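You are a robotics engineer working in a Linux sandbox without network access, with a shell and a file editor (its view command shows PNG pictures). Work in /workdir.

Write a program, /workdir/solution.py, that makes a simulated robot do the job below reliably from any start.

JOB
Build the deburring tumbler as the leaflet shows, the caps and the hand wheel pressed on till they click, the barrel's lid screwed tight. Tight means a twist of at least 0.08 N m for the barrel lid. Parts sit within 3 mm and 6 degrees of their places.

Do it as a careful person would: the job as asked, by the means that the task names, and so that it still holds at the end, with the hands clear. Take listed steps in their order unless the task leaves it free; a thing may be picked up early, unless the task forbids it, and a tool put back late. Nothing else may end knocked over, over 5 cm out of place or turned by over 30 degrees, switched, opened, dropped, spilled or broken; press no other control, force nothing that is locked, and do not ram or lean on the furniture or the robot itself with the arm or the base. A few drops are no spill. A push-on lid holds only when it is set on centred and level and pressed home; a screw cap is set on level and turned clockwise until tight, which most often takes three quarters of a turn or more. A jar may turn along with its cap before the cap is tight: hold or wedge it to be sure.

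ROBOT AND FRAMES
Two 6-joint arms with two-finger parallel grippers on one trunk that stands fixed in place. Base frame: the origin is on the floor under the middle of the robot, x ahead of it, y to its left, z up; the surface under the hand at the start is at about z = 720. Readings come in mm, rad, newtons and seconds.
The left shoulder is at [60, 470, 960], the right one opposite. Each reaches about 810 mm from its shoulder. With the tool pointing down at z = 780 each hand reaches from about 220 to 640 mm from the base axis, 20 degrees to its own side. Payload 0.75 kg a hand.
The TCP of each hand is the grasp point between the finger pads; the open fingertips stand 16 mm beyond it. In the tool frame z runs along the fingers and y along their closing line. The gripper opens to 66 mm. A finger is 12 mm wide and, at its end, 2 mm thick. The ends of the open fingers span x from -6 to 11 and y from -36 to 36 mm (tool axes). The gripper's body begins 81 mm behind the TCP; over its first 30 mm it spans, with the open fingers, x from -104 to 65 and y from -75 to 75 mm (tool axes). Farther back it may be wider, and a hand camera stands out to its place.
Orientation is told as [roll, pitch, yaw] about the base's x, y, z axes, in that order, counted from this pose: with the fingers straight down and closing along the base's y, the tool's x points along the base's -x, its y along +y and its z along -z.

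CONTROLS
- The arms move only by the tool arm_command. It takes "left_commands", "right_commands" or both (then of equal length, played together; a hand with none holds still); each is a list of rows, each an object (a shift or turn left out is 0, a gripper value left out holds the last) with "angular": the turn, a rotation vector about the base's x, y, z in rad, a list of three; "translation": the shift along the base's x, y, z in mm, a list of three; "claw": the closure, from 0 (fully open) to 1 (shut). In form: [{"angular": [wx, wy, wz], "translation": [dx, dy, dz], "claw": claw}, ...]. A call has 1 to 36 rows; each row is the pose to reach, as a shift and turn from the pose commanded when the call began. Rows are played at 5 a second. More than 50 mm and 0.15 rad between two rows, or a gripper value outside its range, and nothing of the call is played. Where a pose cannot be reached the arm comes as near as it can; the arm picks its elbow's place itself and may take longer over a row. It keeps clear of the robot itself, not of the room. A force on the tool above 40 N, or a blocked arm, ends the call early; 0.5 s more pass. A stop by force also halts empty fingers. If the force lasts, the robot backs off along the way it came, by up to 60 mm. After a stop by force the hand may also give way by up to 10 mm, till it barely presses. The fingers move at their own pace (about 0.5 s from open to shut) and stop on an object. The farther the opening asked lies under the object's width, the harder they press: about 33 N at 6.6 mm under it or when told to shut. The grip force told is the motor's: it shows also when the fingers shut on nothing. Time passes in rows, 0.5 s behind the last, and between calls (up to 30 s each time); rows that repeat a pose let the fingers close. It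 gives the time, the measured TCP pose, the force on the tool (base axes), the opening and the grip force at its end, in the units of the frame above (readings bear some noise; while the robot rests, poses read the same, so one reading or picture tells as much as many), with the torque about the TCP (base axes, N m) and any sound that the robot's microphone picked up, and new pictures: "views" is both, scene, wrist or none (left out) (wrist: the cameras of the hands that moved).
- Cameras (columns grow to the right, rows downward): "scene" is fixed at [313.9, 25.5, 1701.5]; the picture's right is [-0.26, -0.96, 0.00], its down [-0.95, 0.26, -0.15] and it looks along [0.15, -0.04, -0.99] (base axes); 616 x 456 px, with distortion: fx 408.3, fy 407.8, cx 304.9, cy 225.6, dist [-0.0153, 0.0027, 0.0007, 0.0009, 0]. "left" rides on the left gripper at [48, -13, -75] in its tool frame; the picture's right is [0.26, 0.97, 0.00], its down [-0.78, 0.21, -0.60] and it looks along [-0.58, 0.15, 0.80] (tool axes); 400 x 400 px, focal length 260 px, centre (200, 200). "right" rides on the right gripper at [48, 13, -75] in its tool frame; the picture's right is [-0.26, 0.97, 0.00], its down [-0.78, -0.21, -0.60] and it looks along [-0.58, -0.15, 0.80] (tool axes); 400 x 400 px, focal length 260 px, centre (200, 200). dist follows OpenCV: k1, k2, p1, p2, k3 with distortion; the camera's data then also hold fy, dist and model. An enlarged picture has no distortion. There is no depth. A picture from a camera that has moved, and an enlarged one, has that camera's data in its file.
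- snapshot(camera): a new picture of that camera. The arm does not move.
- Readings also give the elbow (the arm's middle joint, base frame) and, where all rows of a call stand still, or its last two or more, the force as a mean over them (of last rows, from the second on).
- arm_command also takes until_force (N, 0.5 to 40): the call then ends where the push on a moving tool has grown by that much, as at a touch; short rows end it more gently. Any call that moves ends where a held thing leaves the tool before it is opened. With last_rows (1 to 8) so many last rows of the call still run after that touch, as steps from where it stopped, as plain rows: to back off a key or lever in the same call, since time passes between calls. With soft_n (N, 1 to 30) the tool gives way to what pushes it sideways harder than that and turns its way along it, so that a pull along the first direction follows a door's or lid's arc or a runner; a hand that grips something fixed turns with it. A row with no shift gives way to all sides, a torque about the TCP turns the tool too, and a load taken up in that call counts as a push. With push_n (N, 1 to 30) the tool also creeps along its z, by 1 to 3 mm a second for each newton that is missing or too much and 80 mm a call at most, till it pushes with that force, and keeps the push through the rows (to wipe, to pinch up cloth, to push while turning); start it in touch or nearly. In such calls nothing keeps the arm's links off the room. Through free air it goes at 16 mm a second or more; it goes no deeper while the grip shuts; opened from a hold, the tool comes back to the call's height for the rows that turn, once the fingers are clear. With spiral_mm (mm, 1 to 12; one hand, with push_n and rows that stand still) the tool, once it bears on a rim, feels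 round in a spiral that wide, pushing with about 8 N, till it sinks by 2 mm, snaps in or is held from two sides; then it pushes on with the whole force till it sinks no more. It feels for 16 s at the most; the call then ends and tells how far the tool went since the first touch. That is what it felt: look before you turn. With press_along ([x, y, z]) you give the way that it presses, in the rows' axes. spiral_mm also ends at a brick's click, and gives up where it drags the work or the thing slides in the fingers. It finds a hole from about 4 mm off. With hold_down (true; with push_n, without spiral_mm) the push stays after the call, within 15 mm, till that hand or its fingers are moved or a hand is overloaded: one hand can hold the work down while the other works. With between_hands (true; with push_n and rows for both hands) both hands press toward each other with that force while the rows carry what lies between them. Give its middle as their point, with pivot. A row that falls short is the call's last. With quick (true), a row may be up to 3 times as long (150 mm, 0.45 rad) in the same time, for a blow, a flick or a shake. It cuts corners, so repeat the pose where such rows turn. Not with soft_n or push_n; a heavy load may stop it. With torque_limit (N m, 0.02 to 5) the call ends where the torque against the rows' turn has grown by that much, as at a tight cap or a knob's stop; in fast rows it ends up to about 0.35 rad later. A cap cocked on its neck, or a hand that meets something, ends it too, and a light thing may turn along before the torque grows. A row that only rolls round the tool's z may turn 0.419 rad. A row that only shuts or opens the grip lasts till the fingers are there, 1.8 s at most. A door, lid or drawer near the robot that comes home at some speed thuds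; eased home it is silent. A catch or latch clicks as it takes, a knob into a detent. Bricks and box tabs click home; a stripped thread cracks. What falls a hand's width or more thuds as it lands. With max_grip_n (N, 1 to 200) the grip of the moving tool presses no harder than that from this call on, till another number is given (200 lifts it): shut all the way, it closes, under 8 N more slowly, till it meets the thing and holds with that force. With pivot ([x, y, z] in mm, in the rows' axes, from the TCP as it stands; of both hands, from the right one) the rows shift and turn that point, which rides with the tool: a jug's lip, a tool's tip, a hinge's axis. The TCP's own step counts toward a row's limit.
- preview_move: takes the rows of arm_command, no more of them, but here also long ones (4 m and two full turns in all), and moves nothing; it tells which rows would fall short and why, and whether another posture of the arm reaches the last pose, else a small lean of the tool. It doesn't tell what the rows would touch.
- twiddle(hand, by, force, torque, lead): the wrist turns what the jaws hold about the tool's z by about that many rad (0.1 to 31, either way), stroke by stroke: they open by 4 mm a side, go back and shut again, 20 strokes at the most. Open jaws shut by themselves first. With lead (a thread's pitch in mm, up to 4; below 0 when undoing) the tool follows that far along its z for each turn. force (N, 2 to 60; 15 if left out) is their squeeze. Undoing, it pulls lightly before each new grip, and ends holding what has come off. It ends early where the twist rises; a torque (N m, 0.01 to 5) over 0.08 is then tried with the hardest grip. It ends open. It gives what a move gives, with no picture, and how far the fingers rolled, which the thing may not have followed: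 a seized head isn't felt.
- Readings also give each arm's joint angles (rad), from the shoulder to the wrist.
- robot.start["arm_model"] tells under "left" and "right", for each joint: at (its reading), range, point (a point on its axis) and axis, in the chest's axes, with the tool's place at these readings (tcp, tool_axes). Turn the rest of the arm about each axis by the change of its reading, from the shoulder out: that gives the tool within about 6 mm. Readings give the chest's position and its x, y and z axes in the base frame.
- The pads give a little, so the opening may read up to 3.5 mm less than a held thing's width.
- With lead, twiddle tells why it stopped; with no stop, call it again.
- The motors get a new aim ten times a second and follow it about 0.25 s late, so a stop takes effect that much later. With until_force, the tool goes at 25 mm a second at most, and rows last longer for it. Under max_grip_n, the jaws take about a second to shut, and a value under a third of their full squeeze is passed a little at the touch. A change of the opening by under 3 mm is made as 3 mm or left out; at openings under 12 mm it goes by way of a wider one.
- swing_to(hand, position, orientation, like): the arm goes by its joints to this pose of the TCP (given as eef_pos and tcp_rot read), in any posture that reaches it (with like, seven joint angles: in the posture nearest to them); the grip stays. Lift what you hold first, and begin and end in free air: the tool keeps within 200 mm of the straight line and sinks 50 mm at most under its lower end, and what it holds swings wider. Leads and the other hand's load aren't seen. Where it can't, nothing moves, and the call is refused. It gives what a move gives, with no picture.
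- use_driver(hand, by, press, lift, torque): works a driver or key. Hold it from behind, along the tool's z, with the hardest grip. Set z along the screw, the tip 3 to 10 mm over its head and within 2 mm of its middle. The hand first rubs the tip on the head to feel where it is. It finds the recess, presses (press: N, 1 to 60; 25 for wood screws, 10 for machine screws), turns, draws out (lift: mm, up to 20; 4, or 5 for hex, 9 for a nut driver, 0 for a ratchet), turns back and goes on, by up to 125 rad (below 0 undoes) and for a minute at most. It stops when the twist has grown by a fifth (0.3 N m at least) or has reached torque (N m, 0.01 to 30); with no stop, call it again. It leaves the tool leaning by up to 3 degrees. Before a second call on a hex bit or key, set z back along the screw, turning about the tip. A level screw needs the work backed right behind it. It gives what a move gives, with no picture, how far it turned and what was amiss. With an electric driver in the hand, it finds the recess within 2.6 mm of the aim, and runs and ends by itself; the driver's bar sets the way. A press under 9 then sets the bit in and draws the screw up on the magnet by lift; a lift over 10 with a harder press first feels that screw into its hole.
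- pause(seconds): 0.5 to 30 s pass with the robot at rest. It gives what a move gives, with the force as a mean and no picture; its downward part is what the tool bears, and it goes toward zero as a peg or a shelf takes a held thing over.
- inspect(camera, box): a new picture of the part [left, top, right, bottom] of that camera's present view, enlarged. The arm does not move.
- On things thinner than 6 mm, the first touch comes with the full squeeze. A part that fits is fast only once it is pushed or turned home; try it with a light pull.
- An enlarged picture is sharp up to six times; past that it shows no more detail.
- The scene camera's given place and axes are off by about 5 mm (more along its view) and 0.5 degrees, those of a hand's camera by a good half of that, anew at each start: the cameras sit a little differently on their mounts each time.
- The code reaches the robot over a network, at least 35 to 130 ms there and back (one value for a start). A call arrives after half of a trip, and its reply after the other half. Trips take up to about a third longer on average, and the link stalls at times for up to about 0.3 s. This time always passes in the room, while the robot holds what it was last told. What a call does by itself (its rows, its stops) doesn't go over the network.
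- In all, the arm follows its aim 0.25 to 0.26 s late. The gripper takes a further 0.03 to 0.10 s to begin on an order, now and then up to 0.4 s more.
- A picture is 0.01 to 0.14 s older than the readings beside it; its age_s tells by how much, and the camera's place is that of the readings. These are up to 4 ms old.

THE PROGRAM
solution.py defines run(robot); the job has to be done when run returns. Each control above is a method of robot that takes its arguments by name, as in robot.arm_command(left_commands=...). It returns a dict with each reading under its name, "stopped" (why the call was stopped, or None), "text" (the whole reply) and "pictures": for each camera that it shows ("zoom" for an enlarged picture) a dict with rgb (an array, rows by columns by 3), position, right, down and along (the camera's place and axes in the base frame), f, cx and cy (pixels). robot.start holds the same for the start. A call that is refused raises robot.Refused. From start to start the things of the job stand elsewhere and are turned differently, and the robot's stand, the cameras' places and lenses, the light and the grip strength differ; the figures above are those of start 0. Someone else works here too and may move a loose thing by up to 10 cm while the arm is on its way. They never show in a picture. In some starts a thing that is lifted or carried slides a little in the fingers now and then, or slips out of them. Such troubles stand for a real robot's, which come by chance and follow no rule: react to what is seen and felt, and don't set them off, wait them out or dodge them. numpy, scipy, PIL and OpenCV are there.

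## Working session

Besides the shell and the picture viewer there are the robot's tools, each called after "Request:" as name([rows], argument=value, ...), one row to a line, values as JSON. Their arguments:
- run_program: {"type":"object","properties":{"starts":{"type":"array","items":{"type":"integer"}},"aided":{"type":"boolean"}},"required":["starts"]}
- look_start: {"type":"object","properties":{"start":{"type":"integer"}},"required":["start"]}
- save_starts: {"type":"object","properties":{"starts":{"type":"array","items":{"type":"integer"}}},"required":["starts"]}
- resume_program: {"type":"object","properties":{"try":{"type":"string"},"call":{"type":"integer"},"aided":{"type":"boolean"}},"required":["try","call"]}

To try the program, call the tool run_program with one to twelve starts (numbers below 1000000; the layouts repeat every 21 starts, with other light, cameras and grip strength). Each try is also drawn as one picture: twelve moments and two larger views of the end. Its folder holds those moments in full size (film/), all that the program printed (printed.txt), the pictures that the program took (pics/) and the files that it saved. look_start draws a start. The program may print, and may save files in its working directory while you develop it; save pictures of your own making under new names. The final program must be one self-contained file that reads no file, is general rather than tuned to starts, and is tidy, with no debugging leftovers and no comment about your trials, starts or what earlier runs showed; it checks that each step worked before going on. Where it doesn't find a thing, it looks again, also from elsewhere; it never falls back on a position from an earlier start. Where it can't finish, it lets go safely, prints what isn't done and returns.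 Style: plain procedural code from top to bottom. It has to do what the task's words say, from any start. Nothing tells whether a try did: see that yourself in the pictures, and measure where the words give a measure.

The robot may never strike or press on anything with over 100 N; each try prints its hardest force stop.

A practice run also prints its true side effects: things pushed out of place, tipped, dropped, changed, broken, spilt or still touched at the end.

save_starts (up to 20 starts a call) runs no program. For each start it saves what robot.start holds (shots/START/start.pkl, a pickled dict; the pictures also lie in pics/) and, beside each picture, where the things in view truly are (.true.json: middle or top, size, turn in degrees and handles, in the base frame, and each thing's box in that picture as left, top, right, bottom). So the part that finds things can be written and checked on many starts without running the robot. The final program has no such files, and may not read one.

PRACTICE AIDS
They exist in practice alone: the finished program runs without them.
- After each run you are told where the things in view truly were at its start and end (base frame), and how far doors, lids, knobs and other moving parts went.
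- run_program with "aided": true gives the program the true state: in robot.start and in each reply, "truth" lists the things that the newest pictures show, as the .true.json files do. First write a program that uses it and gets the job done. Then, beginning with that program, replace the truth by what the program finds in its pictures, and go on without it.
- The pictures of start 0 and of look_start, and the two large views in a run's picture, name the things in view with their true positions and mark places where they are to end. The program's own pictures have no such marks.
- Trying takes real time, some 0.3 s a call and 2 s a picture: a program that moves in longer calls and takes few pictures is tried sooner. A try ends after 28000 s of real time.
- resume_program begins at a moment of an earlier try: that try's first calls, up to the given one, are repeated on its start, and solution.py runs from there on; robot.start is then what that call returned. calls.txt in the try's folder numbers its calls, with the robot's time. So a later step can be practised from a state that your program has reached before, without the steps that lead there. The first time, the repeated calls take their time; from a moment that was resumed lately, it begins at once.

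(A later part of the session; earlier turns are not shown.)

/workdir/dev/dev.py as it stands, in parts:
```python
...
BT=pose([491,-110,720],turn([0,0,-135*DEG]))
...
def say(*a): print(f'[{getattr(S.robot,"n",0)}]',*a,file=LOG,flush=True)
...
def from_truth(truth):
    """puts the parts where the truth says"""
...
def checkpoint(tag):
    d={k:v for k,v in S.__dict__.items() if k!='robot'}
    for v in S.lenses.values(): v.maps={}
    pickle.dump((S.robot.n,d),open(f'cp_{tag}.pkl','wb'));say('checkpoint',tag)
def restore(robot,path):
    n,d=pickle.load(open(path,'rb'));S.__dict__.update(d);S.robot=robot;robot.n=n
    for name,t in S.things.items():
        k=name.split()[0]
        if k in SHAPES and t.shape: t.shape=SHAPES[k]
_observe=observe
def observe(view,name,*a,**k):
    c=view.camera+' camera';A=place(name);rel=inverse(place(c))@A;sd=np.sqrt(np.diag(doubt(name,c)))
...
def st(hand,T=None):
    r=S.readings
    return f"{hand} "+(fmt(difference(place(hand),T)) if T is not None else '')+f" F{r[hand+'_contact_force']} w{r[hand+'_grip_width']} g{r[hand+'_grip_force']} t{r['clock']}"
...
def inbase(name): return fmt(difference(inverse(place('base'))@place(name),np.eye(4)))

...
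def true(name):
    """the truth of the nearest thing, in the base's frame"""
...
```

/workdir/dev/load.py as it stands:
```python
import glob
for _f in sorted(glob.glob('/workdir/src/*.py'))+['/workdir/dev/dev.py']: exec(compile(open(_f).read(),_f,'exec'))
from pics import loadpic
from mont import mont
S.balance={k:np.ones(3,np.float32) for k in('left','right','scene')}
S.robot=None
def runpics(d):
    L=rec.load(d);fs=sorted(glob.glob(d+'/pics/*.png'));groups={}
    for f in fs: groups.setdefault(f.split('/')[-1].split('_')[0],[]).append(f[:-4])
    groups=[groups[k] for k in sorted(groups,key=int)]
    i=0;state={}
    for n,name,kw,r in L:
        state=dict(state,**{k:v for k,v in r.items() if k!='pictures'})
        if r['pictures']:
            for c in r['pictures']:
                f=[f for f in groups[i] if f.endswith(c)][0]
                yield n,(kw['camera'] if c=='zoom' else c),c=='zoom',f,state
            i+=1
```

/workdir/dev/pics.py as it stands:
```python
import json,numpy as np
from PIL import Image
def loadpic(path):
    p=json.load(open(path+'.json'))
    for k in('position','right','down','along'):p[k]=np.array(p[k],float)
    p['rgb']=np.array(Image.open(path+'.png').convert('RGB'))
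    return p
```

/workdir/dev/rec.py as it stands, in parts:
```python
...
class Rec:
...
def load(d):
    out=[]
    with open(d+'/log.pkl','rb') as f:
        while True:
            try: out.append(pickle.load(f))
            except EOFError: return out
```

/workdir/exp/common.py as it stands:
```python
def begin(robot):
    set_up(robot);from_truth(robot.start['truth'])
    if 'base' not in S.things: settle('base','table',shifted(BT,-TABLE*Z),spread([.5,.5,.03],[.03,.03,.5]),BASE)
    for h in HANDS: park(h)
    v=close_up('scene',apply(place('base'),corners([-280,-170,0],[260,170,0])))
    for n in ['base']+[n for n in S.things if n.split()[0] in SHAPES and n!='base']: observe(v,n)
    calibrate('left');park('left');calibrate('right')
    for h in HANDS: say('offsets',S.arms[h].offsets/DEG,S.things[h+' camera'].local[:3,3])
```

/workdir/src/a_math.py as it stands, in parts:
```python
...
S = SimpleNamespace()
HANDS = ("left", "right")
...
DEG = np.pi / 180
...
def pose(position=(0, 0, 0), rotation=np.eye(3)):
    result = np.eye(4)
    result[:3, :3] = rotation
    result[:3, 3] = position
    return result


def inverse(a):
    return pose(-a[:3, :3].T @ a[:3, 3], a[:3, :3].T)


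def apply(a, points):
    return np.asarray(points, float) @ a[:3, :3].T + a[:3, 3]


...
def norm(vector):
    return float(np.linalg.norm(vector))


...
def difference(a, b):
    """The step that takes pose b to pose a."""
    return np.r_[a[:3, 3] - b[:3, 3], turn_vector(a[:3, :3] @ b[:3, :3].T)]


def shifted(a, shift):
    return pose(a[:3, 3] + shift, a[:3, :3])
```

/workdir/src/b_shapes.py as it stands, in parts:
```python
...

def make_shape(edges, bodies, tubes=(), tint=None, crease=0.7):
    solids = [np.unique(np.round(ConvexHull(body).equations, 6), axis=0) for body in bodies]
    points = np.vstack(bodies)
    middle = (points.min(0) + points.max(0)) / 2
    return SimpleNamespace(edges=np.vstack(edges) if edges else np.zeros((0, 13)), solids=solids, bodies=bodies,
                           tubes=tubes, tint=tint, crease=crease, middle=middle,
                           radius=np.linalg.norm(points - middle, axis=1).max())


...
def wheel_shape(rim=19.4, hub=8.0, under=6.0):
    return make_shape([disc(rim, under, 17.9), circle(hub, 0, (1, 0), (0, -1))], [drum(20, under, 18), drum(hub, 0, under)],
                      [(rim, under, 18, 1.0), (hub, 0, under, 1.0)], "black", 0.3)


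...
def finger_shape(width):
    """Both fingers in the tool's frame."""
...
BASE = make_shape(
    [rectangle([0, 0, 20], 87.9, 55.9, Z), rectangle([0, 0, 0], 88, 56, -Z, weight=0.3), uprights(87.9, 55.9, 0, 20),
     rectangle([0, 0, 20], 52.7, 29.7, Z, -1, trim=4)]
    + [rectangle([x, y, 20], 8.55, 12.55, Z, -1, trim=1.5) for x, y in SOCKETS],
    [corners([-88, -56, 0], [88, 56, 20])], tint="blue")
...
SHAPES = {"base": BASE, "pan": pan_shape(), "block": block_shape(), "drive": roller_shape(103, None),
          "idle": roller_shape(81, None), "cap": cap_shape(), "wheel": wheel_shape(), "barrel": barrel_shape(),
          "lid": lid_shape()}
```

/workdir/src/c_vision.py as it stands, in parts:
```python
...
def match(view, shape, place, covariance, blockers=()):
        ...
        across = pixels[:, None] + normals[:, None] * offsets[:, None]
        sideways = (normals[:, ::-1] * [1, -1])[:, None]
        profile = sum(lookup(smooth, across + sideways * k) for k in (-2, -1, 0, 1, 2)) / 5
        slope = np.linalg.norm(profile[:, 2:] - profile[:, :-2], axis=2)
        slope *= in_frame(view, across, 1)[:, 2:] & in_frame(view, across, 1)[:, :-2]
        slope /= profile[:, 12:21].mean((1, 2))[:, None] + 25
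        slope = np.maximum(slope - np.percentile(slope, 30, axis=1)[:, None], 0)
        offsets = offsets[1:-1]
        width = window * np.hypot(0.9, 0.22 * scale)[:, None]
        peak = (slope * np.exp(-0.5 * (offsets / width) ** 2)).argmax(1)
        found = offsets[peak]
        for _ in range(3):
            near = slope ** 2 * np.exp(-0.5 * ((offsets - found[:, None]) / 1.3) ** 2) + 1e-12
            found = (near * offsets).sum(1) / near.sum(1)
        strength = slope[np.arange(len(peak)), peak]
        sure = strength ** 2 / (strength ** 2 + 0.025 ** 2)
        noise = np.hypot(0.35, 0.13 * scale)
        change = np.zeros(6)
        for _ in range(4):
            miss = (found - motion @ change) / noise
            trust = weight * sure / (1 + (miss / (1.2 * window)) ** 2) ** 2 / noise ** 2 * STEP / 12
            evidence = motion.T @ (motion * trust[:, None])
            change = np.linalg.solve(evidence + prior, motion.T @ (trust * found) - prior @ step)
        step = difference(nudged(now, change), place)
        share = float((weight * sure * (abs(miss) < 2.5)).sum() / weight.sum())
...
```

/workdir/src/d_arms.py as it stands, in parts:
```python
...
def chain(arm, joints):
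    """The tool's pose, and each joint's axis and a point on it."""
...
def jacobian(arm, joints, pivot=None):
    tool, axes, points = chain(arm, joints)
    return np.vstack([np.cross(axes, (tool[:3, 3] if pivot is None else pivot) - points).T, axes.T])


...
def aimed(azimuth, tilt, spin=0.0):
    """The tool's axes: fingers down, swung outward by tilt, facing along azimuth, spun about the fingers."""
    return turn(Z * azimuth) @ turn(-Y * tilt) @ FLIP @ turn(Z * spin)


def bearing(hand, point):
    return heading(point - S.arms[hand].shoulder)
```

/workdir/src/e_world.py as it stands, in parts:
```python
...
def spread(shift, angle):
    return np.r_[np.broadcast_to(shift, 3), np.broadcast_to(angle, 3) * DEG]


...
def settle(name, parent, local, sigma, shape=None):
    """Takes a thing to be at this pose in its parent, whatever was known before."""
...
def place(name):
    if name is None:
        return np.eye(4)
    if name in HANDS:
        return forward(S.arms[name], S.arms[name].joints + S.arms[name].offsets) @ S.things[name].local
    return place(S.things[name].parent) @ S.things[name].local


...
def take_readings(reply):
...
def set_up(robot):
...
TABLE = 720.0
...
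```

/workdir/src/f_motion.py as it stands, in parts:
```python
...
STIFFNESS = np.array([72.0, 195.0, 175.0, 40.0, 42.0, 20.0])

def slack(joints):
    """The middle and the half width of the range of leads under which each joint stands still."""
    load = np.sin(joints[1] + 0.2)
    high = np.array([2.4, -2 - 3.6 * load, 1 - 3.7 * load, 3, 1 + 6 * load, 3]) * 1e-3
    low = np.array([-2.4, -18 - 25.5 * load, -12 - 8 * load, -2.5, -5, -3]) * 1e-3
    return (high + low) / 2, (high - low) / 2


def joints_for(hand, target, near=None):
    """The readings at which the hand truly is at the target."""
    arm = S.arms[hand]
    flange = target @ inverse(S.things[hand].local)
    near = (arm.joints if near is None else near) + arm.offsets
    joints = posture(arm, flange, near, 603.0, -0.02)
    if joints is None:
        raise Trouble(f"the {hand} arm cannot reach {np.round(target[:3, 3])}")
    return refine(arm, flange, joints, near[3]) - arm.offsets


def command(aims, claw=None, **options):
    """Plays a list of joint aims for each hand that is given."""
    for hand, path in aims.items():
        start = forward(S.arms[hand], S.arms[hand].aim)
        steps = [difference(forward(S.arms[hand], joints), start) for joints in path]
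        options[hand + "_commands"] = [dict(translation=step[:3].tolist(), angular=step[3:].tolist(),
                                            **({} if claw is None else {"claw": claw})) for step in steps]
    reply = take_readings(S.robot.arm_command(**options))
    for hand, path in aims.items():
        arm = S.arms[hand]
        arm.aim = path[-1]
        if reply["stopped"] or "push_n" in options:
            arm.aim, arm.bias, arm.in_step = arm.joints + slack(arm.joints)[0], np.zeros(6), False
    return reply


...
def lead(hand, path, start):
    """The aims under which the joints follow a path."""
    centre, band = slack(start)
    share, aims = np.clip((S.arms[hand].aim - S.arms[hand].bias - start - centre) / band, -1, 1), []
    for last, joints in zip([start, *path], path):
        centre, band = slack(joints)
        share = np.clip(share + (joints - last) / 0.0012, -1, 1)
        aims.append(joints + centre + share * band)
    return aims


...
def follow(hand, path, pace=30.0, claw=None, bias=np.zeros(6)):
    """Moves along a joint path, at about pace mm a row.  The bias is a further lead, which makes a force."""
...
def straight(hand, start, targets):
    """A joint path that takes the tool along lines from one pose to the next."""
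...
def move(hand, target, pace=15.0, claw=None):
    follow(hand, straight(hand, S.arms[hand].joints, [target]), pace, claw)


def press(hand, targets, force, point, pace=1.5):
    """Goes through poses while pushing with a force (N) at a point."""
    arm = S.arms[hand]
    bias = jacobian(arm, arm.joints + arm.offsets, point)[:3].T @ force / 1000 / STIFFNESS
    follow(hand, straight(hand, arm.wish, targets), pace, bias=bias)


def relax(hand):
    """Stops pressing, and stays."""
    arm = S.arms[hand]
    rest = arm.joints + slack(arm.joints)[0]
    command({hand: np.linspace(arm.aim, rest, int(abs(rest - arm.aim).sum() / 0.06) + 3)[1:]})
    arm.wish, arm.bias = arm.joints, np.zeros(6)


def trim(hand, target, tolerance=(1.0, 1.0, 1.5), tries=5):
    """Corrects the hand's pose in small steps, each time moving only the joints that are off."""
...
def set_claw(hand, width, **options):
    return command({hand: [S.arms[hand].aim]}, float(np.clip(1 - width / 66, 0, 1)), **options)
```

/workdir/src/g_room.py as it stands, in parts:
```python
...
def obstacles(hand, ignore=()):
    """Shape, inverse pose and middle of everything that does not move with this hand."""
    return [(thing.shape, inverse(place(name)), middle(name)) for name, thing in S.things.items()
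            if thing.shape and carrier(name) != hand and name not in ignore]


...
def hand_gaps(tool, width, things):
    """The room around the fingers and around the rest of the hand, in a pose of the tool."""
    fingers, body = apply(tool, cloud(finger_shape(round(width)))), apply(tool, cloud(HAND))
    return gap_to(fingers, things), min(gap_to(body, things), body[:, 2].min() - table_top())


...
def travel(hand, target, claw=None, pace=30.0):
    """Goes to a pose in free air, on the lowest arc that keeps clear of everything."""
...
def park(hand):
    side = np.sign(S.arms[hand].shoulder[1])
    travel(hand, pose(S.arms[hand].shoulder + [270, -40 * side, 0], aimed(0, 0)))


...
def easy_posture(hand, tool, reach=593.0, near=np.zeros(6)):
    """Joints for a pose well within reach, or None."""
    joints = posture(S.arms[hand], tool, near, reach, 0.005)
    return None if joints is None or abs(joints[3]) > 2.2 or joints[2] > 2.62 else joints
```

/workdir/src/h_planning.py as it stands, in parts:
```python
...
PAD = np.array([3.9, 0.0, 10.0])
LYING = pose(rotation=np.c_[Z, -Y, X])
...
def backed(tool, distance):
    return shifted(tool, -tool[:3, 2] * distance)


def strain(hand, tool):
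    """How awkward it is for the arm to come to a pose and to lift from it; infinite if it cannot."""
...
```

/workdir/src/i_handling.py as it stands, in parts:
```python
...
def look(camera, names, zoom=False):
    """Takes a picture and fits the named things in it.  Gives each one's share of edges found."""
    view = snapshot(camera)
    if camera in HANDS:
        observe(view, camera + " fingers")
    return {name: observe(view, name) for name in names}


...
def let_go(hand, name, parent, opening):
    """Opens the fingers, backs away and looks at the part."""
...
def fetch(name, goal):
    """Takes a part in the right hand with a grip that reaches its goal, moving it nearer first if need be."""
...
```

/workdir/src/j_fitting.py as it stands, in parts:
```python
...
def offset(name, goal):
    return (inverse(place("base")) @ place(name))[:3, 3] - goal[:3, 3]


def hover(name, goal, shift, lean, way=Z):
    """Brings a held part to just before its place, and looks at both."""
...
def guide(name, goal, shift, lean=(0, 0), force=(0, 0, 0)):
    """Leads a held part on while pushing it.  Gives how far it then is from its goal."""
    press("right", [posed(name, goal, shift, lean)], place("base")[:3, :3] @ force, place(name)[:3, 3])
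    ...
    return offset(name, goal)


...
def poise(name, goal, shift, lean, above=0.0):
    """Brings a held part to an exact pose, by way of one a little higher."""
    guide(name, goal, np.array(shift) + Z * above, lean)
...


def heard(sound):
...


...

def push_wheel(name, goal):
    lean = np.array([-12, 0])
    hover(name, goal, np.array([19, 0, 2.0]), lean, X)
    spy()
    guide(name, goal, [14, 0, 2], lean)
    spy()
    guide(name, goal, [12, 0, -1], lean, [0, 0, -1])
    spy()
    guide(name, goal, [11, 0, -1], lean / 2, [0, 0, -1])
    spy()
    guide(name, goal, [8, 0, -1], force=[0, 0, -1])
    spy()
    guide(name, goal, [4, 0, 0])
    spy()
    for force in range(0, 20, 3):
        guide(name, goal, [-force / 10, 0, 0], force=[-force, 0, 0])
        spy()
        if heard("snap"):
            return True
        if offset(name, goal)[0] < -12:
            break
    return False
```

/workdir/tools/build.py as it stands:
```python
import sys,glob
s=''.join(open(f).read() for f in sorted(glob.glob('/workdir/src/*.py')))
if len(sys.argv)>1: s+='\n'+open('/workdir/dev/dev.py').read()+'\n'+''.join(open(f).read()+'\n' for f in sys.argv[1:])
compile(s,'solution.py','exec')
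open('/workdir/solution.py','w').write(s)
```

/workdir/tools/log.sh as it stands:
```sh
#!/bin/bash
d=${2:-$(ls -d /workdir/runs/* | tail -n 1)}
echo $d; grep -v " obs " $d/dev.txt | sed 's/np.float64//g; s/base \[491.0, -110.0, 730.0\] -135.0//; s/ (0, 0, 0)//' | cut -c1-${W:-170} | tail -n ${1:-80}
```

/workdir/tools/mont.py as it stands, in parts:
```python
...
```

View /workdir/v/m.jpg

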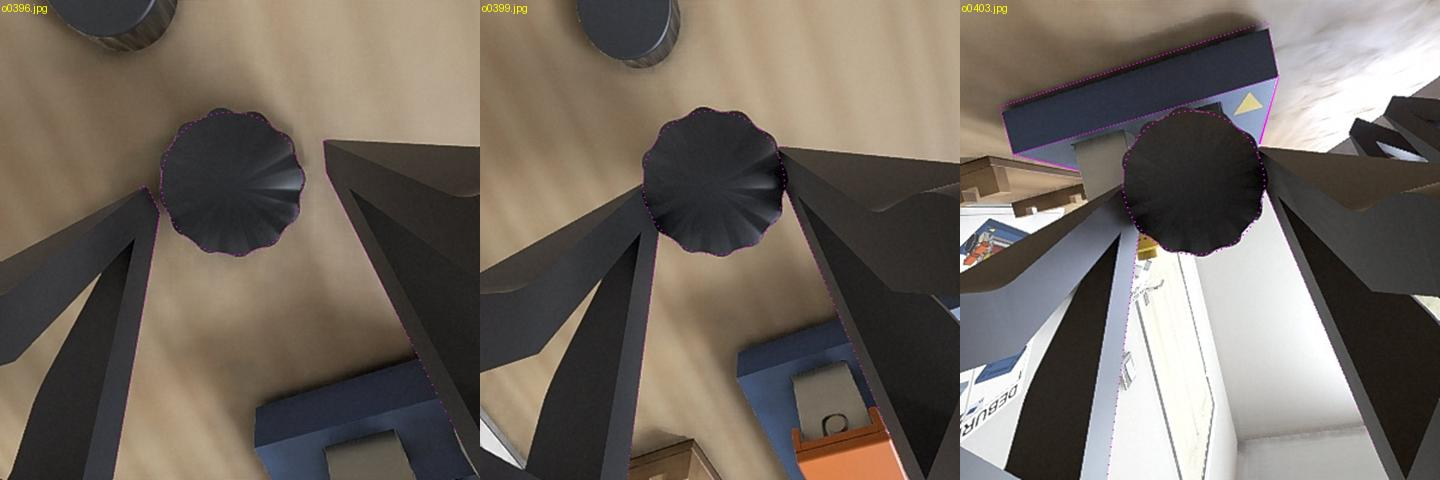

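```bash
cd /workdir && cat > exp/e9.py <<'E'
def run(robot):
    robot=rec.Rec(robot);set_up(robot);from_truth(robot.start['truth'])
    if 'base' not in S.things: settle('base','table',shifted(BT,-TABLE*Z),spread([.5,.5,.03],[.03,.03,.5]),BASE)
    for h in HANDS: park(h)
    rng=np.random.default_rng(int(abs(robot.start['left_eef_pos'][0])*10));out=[]
    for h in HANDS:
        a=S.arms[h];k=0
        while k<(22 if h=='left' else 36):
            p=apply(BT,[rng.uniform(-130,260),rng.uniform(-170,40),rng.uniform(135,170)])
            T=pose(p,aimed(bearing(h,p)+rng.normal()*.35,rng.uniform(-30,85)*DEG,rng.normal()*.7))
            if easy_posture(h,T,590) is None or min(hand_gaps(T,66,obstacles(h)))<25: continue
            try:
                travel(h,T);k+=1
                s=rng.choice([-1,1],6)
                for sg in (1,-1,1):
                    q0=a.joints.copy();follow(h,[q0,q0+sg*s*np.array([.012,.02,.025,.025,.025,.025])],3)
                    out.append((h,sg*s,q0,a.joints.copy(),a.aim.copy(),chain(a,a.joints)))
            except Trouble as e: say(e)
        park(h)
    pickle.dump(out,open('slack.pkl','wb'))
E
python3 tools/build.py exp/common.py exp/e9.py
```

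```text
(no output)
```

Request:
run_program(starts=[3,8,11], aided=true)

```text
start 3: the program ran to its end; ended at 615 s after 238 calls; force stops 0; side effects: none; picture: runs/021_start3/film.png
truly, at the start (base frame, mm): chip pan middle [430.0, -8.0, 730.0], turned -131.0 degrees; bearing block middle [564.0, 188.0, 743.0], turned -124.0 degrees; bearing block middle [559.0, 124.0, 743.0], turned -124.0 degrees; bearing block middle [494.0, 49.0, 743.0], turned -128.0 degrees; bearing block middle [515.0, 82.0, 743.0], turned -104.0 degrees; drive roller middle [583.0, -188.0, 740.0], turned 138.0 degrees; idle roller middle [627.0, -213.0, 740.0], turned 138.0 degrees; tumbler barrel middle [668.0, -62.0, 769.0], turned 80.0 degrees; bearing cap middle [241.0, -203.0, 726.0], turned -177.0 degrees; bearing cap middle [333.0, -40.0, 726.0], turned -140.0 degrees; bearing cap middle [291.0, -82.0, 726.0], turned -125.0 degrees; bearing cap middle [335.0, -110.0, 726.0], turned -161.0 degrees; hand wheel middle [386.0, -250.0, 729.0], turned 21.0 degrees; barrel lid middle [346.0, -299.0, 727.0], turned 53.0 degrees; tumbler base middle [491.0, -110.0, 730.0], turned -135.0 degrees; roller rest middle [608.0, -196.0, 731.0], turned -132.0 degrees
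truly, at the end (base frame, mm): chip pan middle [430.0, -8.0, 730.0], turned -131.0 degrees; bearing block middle [564.0, 188.0, 743.0], turned -124.0 degrees; bearing block middle [559.0, 124.0, 743.0], turned -124.0 degrees; bearing block middle [494.0, 49.0, 743.0], turned -128.0 degrees; bearing block middle [515.0, 82.0, 743.0], turned -104.0 degrees; drive roller middle [583.0, -188.0, 740.0], turned 138.0 degrees; idle roller middle [627.0, -213.0, 740.0], turned 138.0 degrees; tumbler barrel middle [668.0, -62.0, 769.0], turned 80.0 degrees; bearing cap middle [241.0, -203.0, 726.0], turned -177.0 degrees; bearing cap middle [333.0, -40.0, 726.0], turned -140.0 degrees; bearing cap middle [291.0, -82.0, 726.0], turned -125.0 degrees; bearing cap middle [335.0, -110.0, 726.0], turned -161.0 degrees; hand wheel middle [386.0, -250.0, 729.0], turned 21.0 degrees; barrel lid middle [346.0, -299.0, 727.0], turned 53.0 degrees; leaflet middle [710.0, -328.0, 853.0], turned -135.0 degrees; tumbler base middle [491.0, -110.0, 730.0], turned -135.0 degrees

start 8: the program ran to its end; ended at 636 s after 238 calls; force stops 0; side effects: none; picture: runs/021_start8/film.png
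truly, at the start (base frame, mm): chip pan middle [436.0, 8.0, 730.0], turned -133.0 degrees; bearing block middle [599.0, 144.0, 743.0], turned -146.0 degrees; bearing block middle [481.0, 91.0, 743.0], turned -134.0 degrees; bearing block middle [543.0, 134.0, 743.0], turned -161.0 degrees; bearing block middle [584.0, 78.0, 743.0], turned -155.0 degrees; drive roller middle [608.0, -130.0, 740.0], turned 137.0 degrees; idle roller middle [652.0, -156.0, 740.0], turned 137.0 degrees; tumbler barrel middle [614.0, -3.0, 769.0], turned 31.0 degrees; bearing cap middle [242.0, -186.0, 726.0], turned -140.0 degrees; bearing cap middle [343.0, -42.0, 726.0], turned -150.0 degrees; bearing cap middle [390.0, -309.0, 726.0], turned -119.0 degrees; bearing cap middle [330.0, -153.0, 726.0], turned -155.0 degrees; hand wheel middle [377.0, -240.0, 729.0], turned 27.0 degrees; barrel lid middle [514.0, -294.0, 727.0], turned 31.0 degrees; tumbler base middle [491.0, -110.0, 730.0], turned -135.0 degrees; roller rest middle [633.0, -138.0, 731.0], turned -133.0 degrees
truly, at the end (base frame, mm): chip pan middle [436.0, 8.0, 730.0], turned -133.0 degrees; bearing block middle [599.0, 144.0, 743.0], turned -146.0 degrees; bearing block middle [481.0, 91.0, 743.0], turned -134.0 degrees; bearing block middle [543.0, 134.0, 743.0], turned -161.0 degrees; bearing block middle [584.0, 78.0, 743.0], turned -155.0 degrees; drive roller middle [608.0, -130.0, 740.0], turned 137.0 degrees; idle roller middle [652.0, -156.0, 740.0], turned 137.0 degrees; tumbler barrel middle [614.0, -3.0, 769.0], turned 31.0 degrees; bearing cap middle [242.0, -186.0, 726.0], turned -140.0 degrees; bearing cap middle [343.0, -42.0, 726.0], turned -150.0 degrees; bearing cap middle [390.0, -309.0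, 726.0], turned -119.0 degrees; bearing cap middle [330.0, -153.0, 726.0], turned -155.0 degrees; hand wheel middle [377.0, -240.0, 729.0], turned 27.0 degrees; barrel lid middle [514.0, -294.0, 727.0], turned 31.0 degrees; leaflet middle [699.0, -324.0, 853.0], turned -136.0 degrees; tumbler base middle [491.0, -110.0, 730.0], turned -135.0 degrees

start 11: the program ran to its end; ended at 653 s after 238 calls; force stops 0; side effects: none; picture: runs/021_start11/film.png
truly, at the start (base frame, mm): chip pan middle [418.0, 5.0, 730.0], turned -124.0 degrees; bearing block middle [480.0, 73.0, 743.0], turned -101.0 degrees; bearing block middle [549.0, 118.0, 743.0], turned -135.0 degrees; bearing block middle [588.0, 93.0, 743.0], turned -111.0 degrees; bearing block middle [524.0, 25.0, 743.0], turned -136.0 degrees; drive roller middle [568.0, -199.0, 740.0], turned 144.0 degrees; idle roller middle [615.0, -220.0, 740.0], turned 144.0 degrees; tumbler barrel middle [642.0, -56.0, 769.0], turned 16.0 degrees; bearing cap middle [337.0, -76.0, 726.0], turned -165.0 degrees; bearing cap middle [269.0, -134.0, 726.0], turned -156.0 degrees; bearing cap middle [406.0, -213.0, 726.0], turned -160.0 degrees; bearing cap middle [312.0, -179.0, 726.0], turned -124.0 degrees; hand wheel middle [353.0, -254.0, 729.0], turned 36.0 degrees; barrel lid middle [439.0, -292.0, 727.0], turned 73.0 degrees; tumbler base middle [491.0, -110.0, 730.0], turned -135.0 degrees; roller rest middle [594.0, -205.0, 731.0], turned -126.0 degrees
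truly, at the end (base frame, mm): chip pan middle [418.0, 5.0, 730.0], turned -124.0 degrees; bearing block middle [480.0, 73.0, 743.0], turned -101.0 degrees; bearing block middle [549.0, 118.0, 743.0], turned -135.0 degrees; bearing block middle [588.0, 93.0, 743.0], turned -111.0 degrees; bearing block middle [524.0, 25.0, 743.0], turned -136.0 degrees; drive roller middle [568.0, -199.0, 740.0], turned 144.0 degrees; idle roller middle [615.0, -220.0, 740.0], turned 144.0 degrees; tumbler barrel middle [642.0, -56.0, 769.0], turned 16.0 degrees; bearing cap middle [337.0, -76.0, 726.0], turned -165.0 degrees; bearing cap middle [269.0, -134.0, 726.0], turned -156.0 degrees; bearing cap middle [406.0, -213.0, 726.0], turned -160.0 degrees; bearing cap middle [312.0, -179.0, 726.0], turned -124.0 degrees; hand wheel middle [353.0, -254.0, 729.0], turned 36.0 degrees; barrel lid middle [439.0, -292.0, 727.0], turned 73.0 degrees; roller rest middle [594.0, -205.0, 731.0], turned -126.0 degrees; leaflet middle [710.0, -328.0, 853.0], turned -135.0 degrees
```

```bash
cd /workdir && cat > tools/slack3.py <<'E'
exec(open('/workdir/dev/load.py').read())
D=[]
for k,s in enumerate((3,8,11)):
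    for h,sg,q0,q,aim,(T,ax,pt) in pickle.load(open(f'/workdir/runs/021_start{s}/slack.pkl','rb')):
        P=[pt[2],pt[4],T[:3,3]]
        G=np.array([np.cross(ax,p-pt)[:,2] for p in P]).T/1000;G[2:,0]=0
        D.append((2*k+(h=='right'),sg,q-q0,aim-q,G,q))
grp=np.array([d[0] for d in D]);sg=np.array([d[1] for d in D]);dq=np.array([d[2] for d in D]);ld=np.array([d[3] for d in D])*1e3;G=np.array([d[4] for d in D]);Q=np.array([d[5] for d in D])
old=np.array([slack(q)[0]+s*slack(q)[1] for q,s in zip(Q,sg)])*1e3
for j in range(6):
    m=(dq[:,j]*sg[:,j]>0.004)&(abs(Q[:,4])>.25);g=G[m,j];s=sg[m,j];y=ld[m,j]
    r0=y-old[m,j]
    f=lambda p:s*(p[0]+p[1]*abs(g@p[3:6]))+p[2]+g@p[3:6]-y
    r=least_squares(lambda p:np.r_[f(p),p[3:6]*.02],[3,.3,0,5,5,5],loss='soft_l1',f_scale=3)
    e=f(r.x);print('j',j+1,m.sum(),'old sd',r0.std().round(1),'new sd',e.std().round(1),r.x,'per arm band',np.array([-(e*s)[grp[m]==k].mean() for k in range(6)]).round(1),'centre',np.array([-e[grp[m]==k].mean() for k in range(6)]).round(1))
E
python3 tools/slack3.py
```

```text
j 1 481 old sd 1.7 new sd 1.7 [ 2.59  2.5  -0.26 -0.   -0.   -0.  ] per arm band [ 0.1  0.4  0.6 -0.5  0.3 -0.5] centre [-0.  -0.7  0.2  0.1 -0.2  0.6]
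j 2 481 old sd 3.0 new sd 2.3 [ 3.71  0.56 -0.66 15.94 23.88  9.26] per arm band [-0.1  0.3  0.2 -0.1 -1.2  0.2] centre [-0.7  0.6  0.5 -0.9 -0.2  0.4]
j 3 481 old sd 4.7 new sd 4.0 [ 9.42 -0.49 -0.16 -0.   14.58 11.99] per arm band [-0.7 -0.2  0.5 -0.5 -0.4  0.6] centre [-0.  -0.3 -1.8  1.2  1.5 -1. ]
j 4 481 old sd 6.3 new sd 6.0 [ 3.05 -0.05  0.17 -0.   -4.48 36.49] per arm band [-0.6 -0.7 -0.9 -0.   1.8 -0.2] centre [-0.9 -0.2 -1.7  0.3  0.7  1.1]
j 5 481 old sd 4.2 new sd 3.8 [ 4.05 -0.12 -0.46  0.    0.   16.5 ] per arm band [ 0.1 -0.1  1.2 -0.4 -1.1 -0.4] centre [ 0.7 -0.6  1.8 -0.5 -1.   0.2]
j 6 480 old sd 6.5 new sd 6.3 [    2.85 -8209.17     0.02    -0.       5.02     1.4 ] per arm band [-1.5 -0.5 -0.1 -0.5  0.4  0.2] centre [ 1.1 -0.1  1.1 -0.3 -1.4 -0.6]
```

```bash
cd /workdir && cat >> tools/slack3.py <<'E'
Js=[]
for s in (3,8,11):
    for h,_,q0,q,aim,(T,ax,pt) in pickle.load(open(f'/workdir/runs/021_start{s}/slack.pkl','rb')):
        Js.append(np.vstack([np.cross(ax,T[:3,3]-pt).T,ax.T*250]))
Js=np.array(Js);m=np.all(dq*sg>0.003,1)&(abs(Q[:,4])>.25);print(m.sum(),len(m))
def rep(name,pred):
    e=np.einsum('nij,nj->ni',Js[m],(ld-pred)[m]/1e3);print(name,'pos sd',e.std(0)[:3],'mean',e.mean(0)[:3],'rot mrad',e.std(0)[3:]*4)
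rep('old',old)
gw,gt=G[:,:,1],G[:,:,2]
def model(p):
    p=p.reshape(-1,6);tau=p[2]*gw+p[3]*gt
    return sg*(p[0]+p[1]*abs(tau))+tau
r=least_squares(lambda p:np.r_[np.einsum('nij,nj->ni',Js[m],(ld-model(p))[m]/1e3).ravel(),p*np.repeat([.01,1,.05,.05],6)],np.r_[[3.]*6,[.3]*6,[5.]*12],loss='soft_l1',f_scale=1.5)
print(r.x.reshape(-1,6));rep('new',model(r.x))
def model2(p):
    p=p.reshape(-1,6)
    return sg*(p[0]+p[1]*abs(gt)+p[2]*abs(gw))+p[3]*gw+p[4]*gt+p[5]
r=least_squares(lambda p:np.r_[np.einsum('nij,nj->ni',Js[m],(ld-model2(p))[m]/1e3).ravel(),p*.03],np.r_[[3.]*6,[.3]*30],loss='soft_l1',f_scale=1.5)
print(r.x.reshape(-1,6));rep('new2',model2(r.x))
E
python3 tools/slack3.py | tail -n 16
```

```text
j 5 481 old sd 4.2 new sd 3.8 [ 4.05 -0.12 -0.46  0.    0.   16.5 ] per arm band [ 0.1 -0.1  1.2 -0.4 -1.1 -0.4] centre [ 0.7 -0.6  1.8 -0.5 -1.   0.2]
j 6 480 old sd 6.5 new sd 6.3 [    2.85 -8209.17     0.02    -0.       5.02     1.4 ] per arm band [-1.5 -0.5 -0.1 -0.5  0.4  0.2] centre [ 1.1 -0.1  1.1 -0.3 -1.4 -0.6]
480 522
old pos sd [0.86 0.92 1.7 ] mean [-0.14 -0.19 -0.25] rot mrad [3.91 3.97 2.97]
[[ 2.73  2.75 10.32  2.17  2.68  1.86]
 [ 0.    0.57 -0.53 -0.08  0.09 -0.  ]
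 [-0.   23.03 21.11 -0.    0.    0.01]
 [-0.   17.55  7.88 43.68 18.78  0.31]]
new pos sd [0.61 0.63 0.91] mean [ 0.08 -0.02 -0.05] rot mrad [2.8  2.7  2.61]
[[  2.74   2.85  10.1    2.19   2.67   1.84]
 [  0.    10.27  -2.85  -4.07   1.79  -0.21]
 [ -0.    12.61 -11.95   0.13   0.    -0.18]
 [  0.    28.4   11.02   0.04   0.     0.06]
 [  0.    16.39   6.77  43.1   17.56   0.87]
 [ -0.09   1.82  -2.72   0.13  -0.28   0.11]]
new2 pos sd [0.62 0.63 0.9 ] mean [ 0.03 -0.05 -0.03] rot mrad [2.78 2.69 2.62]
```

```bash
cd /workdir && python3 - <<'E'
import re
def sub(f,a,b,n=1):
    s=open(f).read(); assert a in s,(f,a); open(f,'w').write(s.replace(a,b) if n==0 else s.replace(a,b,n))
f='src/f_motion.py';s=open(f).read()
a=s.index('def slack');b=s.index('def joints_for')
s=s[:a]+'''def slack(arm, joints):
    """The middle and the half width of the range of leads under which each joint stands still."""
    tool, axes, points = chain(arm, joints)
    wrist, tip = np.cross(axes, points[4] - points)[:, 2], np.cross(axes, tool[:3, 3] - points)[:, 2]
    sag = (wrist * [0, 23.0, 21.1, 0, 0, 0] + tip * [0, 17.6, 7.9, 43.7, 18.8, 0]) * 1e-6
    return sag, np.array([2.7, 2.75, 10.3, 2.2, 2.7, 1.9]) * 1e-3 + abs(sag) * [0, 0.57, -0.53, 0, 0, 0]


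def at_rest(arm, joints):
    """The aim under which the joints stay, pressing on nothing."""
    return joints + slack(arm, joints)[0]


'''+s[b:]
s=s.replace('arm.joints + slack(arm.joints)[0]','at_rest(arm, arm.joints)').replace('slack(arm.joints)','slack(arm, arm.joints)')
s=s.replace('''    centre, band = slack(start)
    share, aims = np.clip((S.arms[hand].aim - S.arms[hand].bias - start - centre) / band, -1, 1), []''','''    arm = S.arms[hand]
    centre, band = slack(arm, start)
    share, aims = np.clip((arm.aim - arm.bias - start - centre) / band, -1, 1), []''').replace('slack(joints)','slack(arm, joints)')
s=s.replace('''def press(hand, targets, force, point, pace=1.5):
    """Goes through poses while pushing with a force (N) at a point."""
    arm = S.arms[hand]
    bias = jacobian(arm, arm.joints + arm.offsets, point)[:3].T @ force / 1000 / STIFFNESS
    follow(hand, straight(hand, arm.wish, targets), pace, bias=bias)
''','''def bias_for(arm, force, point):
    """The lead that makes the hand push with a force (N) at a point."""
    return jacobian(arm, arm.joints + arm.offsets, point)[:3].T @ force / 1000 / STIFFNESS


def press(hand, targets, force, point, pace=1.5):
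    """Goes through poses while pushing."""
    follow(hand, straight(hand, S.arms[hand].wish, targets), pace, bias=bias_for(S.arms[hand], force, point))
''')
open(f,'w').write(s)
sub('src/c_vision.py','noise = np.hypot(0.35, 0.13 * scale)','noise = np.hypot(0.35, shape.rough * scale)')
sub('src/c_vision.py','np.hypot(0.9, 0.22 * scale)','np.hypot(0.9, 1.7 * shape.rough * scale)')
sub('src/b_shapes.py','crease=0.7):','crease=0.7, rough=0.13):')
sub('src/b_shapes.py','crease=crease, middle','crease=crease, rough=rough, middle')
sub('src/b_shapes.py','"black", 0.3)','"black", 0.3, 0.4)')
s=open('src/j_fitting.py').read()
s=s[:s.index('def push_wheel')]+'''def brace_roller():
    """The left hand grips the drive roller, far from the wheel."""
    spot, things, options = apply(place("base"), [-30, -21, 47.3]), obstacles("left", ["drive"]), []
    for spin in (90, -90):
        for tilt in range(30, 61, 5):
            rotation = place("base")[:3, :3] @ aimed(90 * DEG, tilt * DEG, spin * DEG)
            tool = pose(spot - rotation @ PAD, rotation)
            fingers, body = hand_gaps(tool, 28, things)
            say(spin, tilt, strain("left", tool), fingers, body)
            if fingers > 0.5 and body > 8:
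                options.append((strain("left", tool) + tilt / 30, spin, tool))
    effort, _, tool = min(options, key=lambda option: option[:2])
    local = inverse(place("base")) @ tool
    travel("left", backed(tool, 45), claw=1 - 28 / 66)
    look("left", ["base", "drive"])
    move("left", backed(place("base") @ local, 14))
    look("left", ["base", "drive"])
    trim("left", backed(place("base") @ local, 14))
    move("left", place("base") @ local, 5)
    trim("left", place("base") @ local)
    set_claw("left", 0)
    relax("left")


def push_together(force, point):
    """The hands push toward each other, the left one with this force."""
    aims = {}
    for hand, sign in zip(HANDS, (1, -1)):
        arm = S.arms[hand]
        arm.bias = bias_for(arm, sign * force, point)
        aims[hand] = at_rest(arm, arm.wish) + arm.bias
    count = int(abs(aims["left"] - S.arms["left"].aim).max() / 0.006) + 2
    return command({hand: np.linspace(S.arms[hand].aim, aims[hand], count + 1)[1:] for hand in HANDS})


def push_wheel(name, goal):
    lean = np.array([-10, 0])
    hover(name, goal, np.array([17, 0, 1.5]), lean, X)
    guide(name, goal, [11.5, 0, 1.5], lean)
    guide(name, goal, [9, 0, -0.5], lean)
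    guide(name, goal, [6, 0, -0.5])
    poise(name, goal, [1, 0, 0], (0, 0))
    spy()
    brace_roller()
    relax("right")
    axis, point = place("base")[:3, 0], place(name)[:3, 3]
    start = place("left")
    for force in (*range(2, 26, 2), 0):
        push_together(axis * force, point)
        say(force, offset(name, goal), place("base")[:3, :3].T @ difference(place("left"), start)[:3], difference(place("left"), start)[3:] / DEG,
            place("base")[:3, :3].T @ S.readings["right_contact_force"], place("base")[:3, :3].T @ S.readings["left_contact_force"])
        if heard("snap") or norm(offset(name, goal)) > 7:
            break
    snapped = heard("snap")
    spy()
    push_together(axis * 0, point)
    set_claw("left", 28)
    move("left", backed(place("left"), 45))
    return snapped
'''
open('src/j_fitting.py','w').write(s)
E
cat > exp/e8.py <<'E'
def spy():
    look('scene',[]);say('  ',true('wheel'),'|',true('drive')[:60],'|',true('block 4')[:60])
def run(robot):
    robot=rec.Rec(robot);restore(robot,'/workdir/runs/019_start3/cp_caps.pkl');take_readings(robot.start)
    n='wheel';goal=pose([91,-21,47.3])@LYING
    plan=fetch(n,place('base')@goal);say('====',n,st('right'),plan.grip.tilt)
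    goal=inverse(place('base'))@plan.goal
    ok=push_wheel(n,goal);look('right',[]);say('result',ok,true(n))
    let_go('right',n,'base',54)
    look('right',['base',n]);say(inbase(n),true(n));spy();park('left');park('right')
    checkpoint('wheel')
E
python3 - <<'E'
s=open('/workdir/dev/dev.py').read()
s=s.replace("        if k in SHAPES and t.shape: t.shape=SHAPES[k]\n","        if k in SHAPES and t.shape: t.shape=SHAPES[k]\n        if name.endswith('fingers'): t.shape=finger_shape(S.arms[k].width)\n")
open('/workdir/dev/dev.py','w').write(s)
E
python3 tools/build.py exp/common.py exp/e8.py
```

```text
(no output)
```

Request:
resume_program(try="019_start3", call=389, aided=true)

```text
start 3: the program ran to its end; ended at 583 s after 49 calls; force stops 0; side effects: none; picture: runs/022_start3/film.png
truly, at the start (base frame, mm): chip pan middle [430.0, -8.0, 730.0], turned -131.0 degrees; bearing block middle [564.0, 188.0, 743.0], turned -124.0 degrees; bearing block middle [559.0, 124.0, 743.0], turned -124.0 degrees; bearing block middle [494.0, 49.0, 743.0], turned -128.0 degrees; bearing block middle [515.0, 82.0, 743.0], turned -104.0 degrees; drive roller middle [583.0, -188.0, 740.0], turned 138.0 degrees; idle roller middle [627.0, -213.0, 740.0], turned 138.0 degrees; tumbler barrel middle [668.0, -62.0, 769.0], turned 80.0 degrees; bearing cap middle [241.0, -203.0, 726.0], turned -177.0 degrees; bearing cap middle [333.0, -40.0, 726.0], turned -140.0 degrees; bearing cap middle [291.0, -82.0, 726.0], turned -125.0 degrees; bearing cap middle [335.0, -110.0, 726.0], turned -161.0 degrees; hand wheel middle [386.0, -250.0, 729.0], turned 21.0 degrees; barrel lid middle [346.0, -299.0, 727.0], turned 53.0 degrees; tumbler base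 middle [491.0, -110.0, 730.0], turned -135.0 degrees; roller rest middle [608.0, -196.0, 731.0], turned -132.0 degrees
truly, at the end (base frame, mm): chip pan middle [490.0, -110.0, 740.0], turned -135.0 degrees; bearing block middle [557.0, -73.0, 753.0], turned -135.0 degrees; bearing block middle [456.0, -175.0, 753.0], turned -135.0 degrees; bearing block middle [425.0, -146.0, 753.0], turned -135.0 degrees; bearing block middle [528.0, -44.0, 753.0], turned -135.0 degrees; drive roller middle [470.0, -102.0, 767.0], turned 135.0 degrees; idle roller middle [507.0, -123.0, 767.0], turned 135.0 degrees; tumbler barrel middle [668.0, -62.0, 769.0], turned 80.0 degrees; bearing cap middle [563.0, -67.0, 763.0], turned -164.0 degrees; bearing cap middle [528.0, -44.0, 773.0], turned -135.0 degrees; bearing cap middle [456.0, -175.0, 773.0], turned -135.0 degrees; bearing cap middle [427.0, -144.0, 775.0], turned -135.0 degrees; hand wheel middle [407.0, -165.0, 767.0], turned -45.0 degrees; barrel lid middle [346.0, -299.0, 727.0], turned 53.0 degrees; leaflet middle [710.0, -328.0, 853.0], turned -135.0 degrees; tumbler base middle [491.0, -110.0, 730.0], turned -135.0 degrees
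```

```bash
cd /workdir && W=230 tools/log.sh 150
```

```text
/workdir/runs/022_start3
[398] ==== wheel right  F[7.7, 4.4, -6.4] w38.8 g28.3 t518.9 -20
[401] held True
[403] hover [15.92  0.13  2.42]
[404] guide [11.5, 0, 1.5] -> [10.98  0.61  0.89] [5.02 0.66 4.7 ]
[405] guide [9, 0, -0.5] -> [ 8.72  0.19 -0.84] [4.66 0.87 4.7 ]
[406] guide [6, 0, -0.5] -> [ 4.72  0.9  -1.42] [ 3.32 -0.2   6.3 ]
[407] guide [1. 0. 0.] -> [ 0.96  1.02 -0.78] [ 5.73 -0.05 -1.2 ]
[407] poise [ 0.96  1.02 -0.78]
[408]    TRUE hand wheel [ 99.  -19.8  48. ] yaw -44.0 tilt 90  | TRUE drive roller [  9.2 -20.5  47. ] yaw 135.0 tilt 90 base | TRUE bearing cap [-73.5 -21.2  53. ] yaw -135.0 tilt 1 base 
[408] 90 30 inf 5.838977421246 39.93472684671781
[408] 90 35 1.2692668021053404 5.040379744853226 40.0
[408] 90 40 0.6419792493367638 4.342939941374993 40.0
[408] 90 45 0.5924758917192354 3.7519659488416437 38.613708498984806
[408] 90 50 1.0740021570707974 3.271955436176313 38.289656628909256
[408] 90 55 2.237901451856556 2.9065615732183687 32.55256794159345
[408] 90 60 1.2339562802073027 2.6585652278960197 22.961769304968243
[408] -90 30 inf 5.833566443963605 40.0
[408] -90 35 1.2452454888437248 5.034968767570831 40.0
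[408] -90 40 0.7179134013918509 4.337528964092712 40.0
[408] -90 45 0.7426056737426789 3.7465549715593625 38.613708498984806
[408] -90 50 1.3702645873180073 3.266544458893918 38.289656628909256
[408] -90 55 1.6301247473776812 2.901150595935974 32.55475291089465
[408] -90 60 0.795871891389204 2.6531542506136248 22.963954274269554
[418] 2 [-0.65  1.66  0.48] [0.28 0.31 0.24] [-0.02 -0.08  0.22] [ 2.9 -0.2 -1.1] [-1.43  3.39 -1.5 ]
[419] 4 [-0.8   1.68  0.41] [0.4  0.8  0.11] [-0.11 -0.14  0.03] [ 6.01 -0.19  1.1 ] [-2.15  8.19 -3.3 ]
[420] 6 [-1.11  2.26  1.06] [0.46 1.31 0.49] [-0.35 -0.09  0.22] [ 8.42 -0.46  0.6 ] [-4.47  4.44 -2.6 ]
[421] 8 [-1.57  3.15  2.05] [0.16 1.79 0.64] [-0.7   0.09  0.19] [11.17  0.32 -0.3 ] [-9.25 -5.05 -0.3 ]
[422] 10 [-1.64  2.9   1.94] [0.14 2.17 0.64] [-0.69 -0.08  0.16] [14.57  0.05 -2.29] [-7.95 10.29 -4.21]
[423] 12 [-1.92  2.94  2.14] [0.36 1.95 0.67] [-0.62  0.17  0.31] [15.49 -0.16 -1.19] [-13.13  -5.7   -0.7 ]
[424]    !! stopped in row 5 (left hand): the arm was blocked; the commanded pose is now the measured one ['heard: snap', 'stops so far: 1', 'stopped in row 5 (left hand): the arm was blocked; the commanded pose is now the measure
[424] 14 [-2.68  2.8   3.15] [-0.63  1.56  1.01] [-1.06  0.01  0.29] [0.28 0.57 0.5 ] [ -1.51 -13.02   1.5 ]
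[425]    TRUE hand wheel [ 95.5 -17.7  51. ] yaw -42.0 tilt 89  | TRUE drive roller [  7.1 -18.4  50. ] yaw 139.0 tilt 89 base | TRUE bearing block [-75.  -19.8  34. ] yaw -135.0 tilt 7 bas
[426]    !! None ['stops so far: 1']
[427]    !! None ['stops so far: 1']
[428]    !! None ['stops so far: 1']
[429] result True TRUE hand wheel [ 97.6 -19.8  49. ] yaw -44.0 tilt 90 
[430]    !! None ['stops so far: 1']
[431]    !! None ['stops so far: 1']
[432]    !! None ['stops so far: 1']
[433] [ 90.44 -20.34  47.26   0.62  90.09  -1.  ] TRUE hand wheel [ 98.3 -20.5  47. ] yaw -45.0 tilt 90 
[434]    TRUE hand wheel [ 98.3 -20.5  47. ] yaw -45.0 tilt 90  | TRUE drive roller [  9.2 -20.5  47. ] yaw 135.0 tilt 90 base | TRUE bearing block [-72.8 -20.5  33. ] yaw -135.0 tilt 0 bas
[436]    !! None ['stops so far: 1']
[438]    !! None ['stops so far: 1']
[438] checkpoint wheel
```

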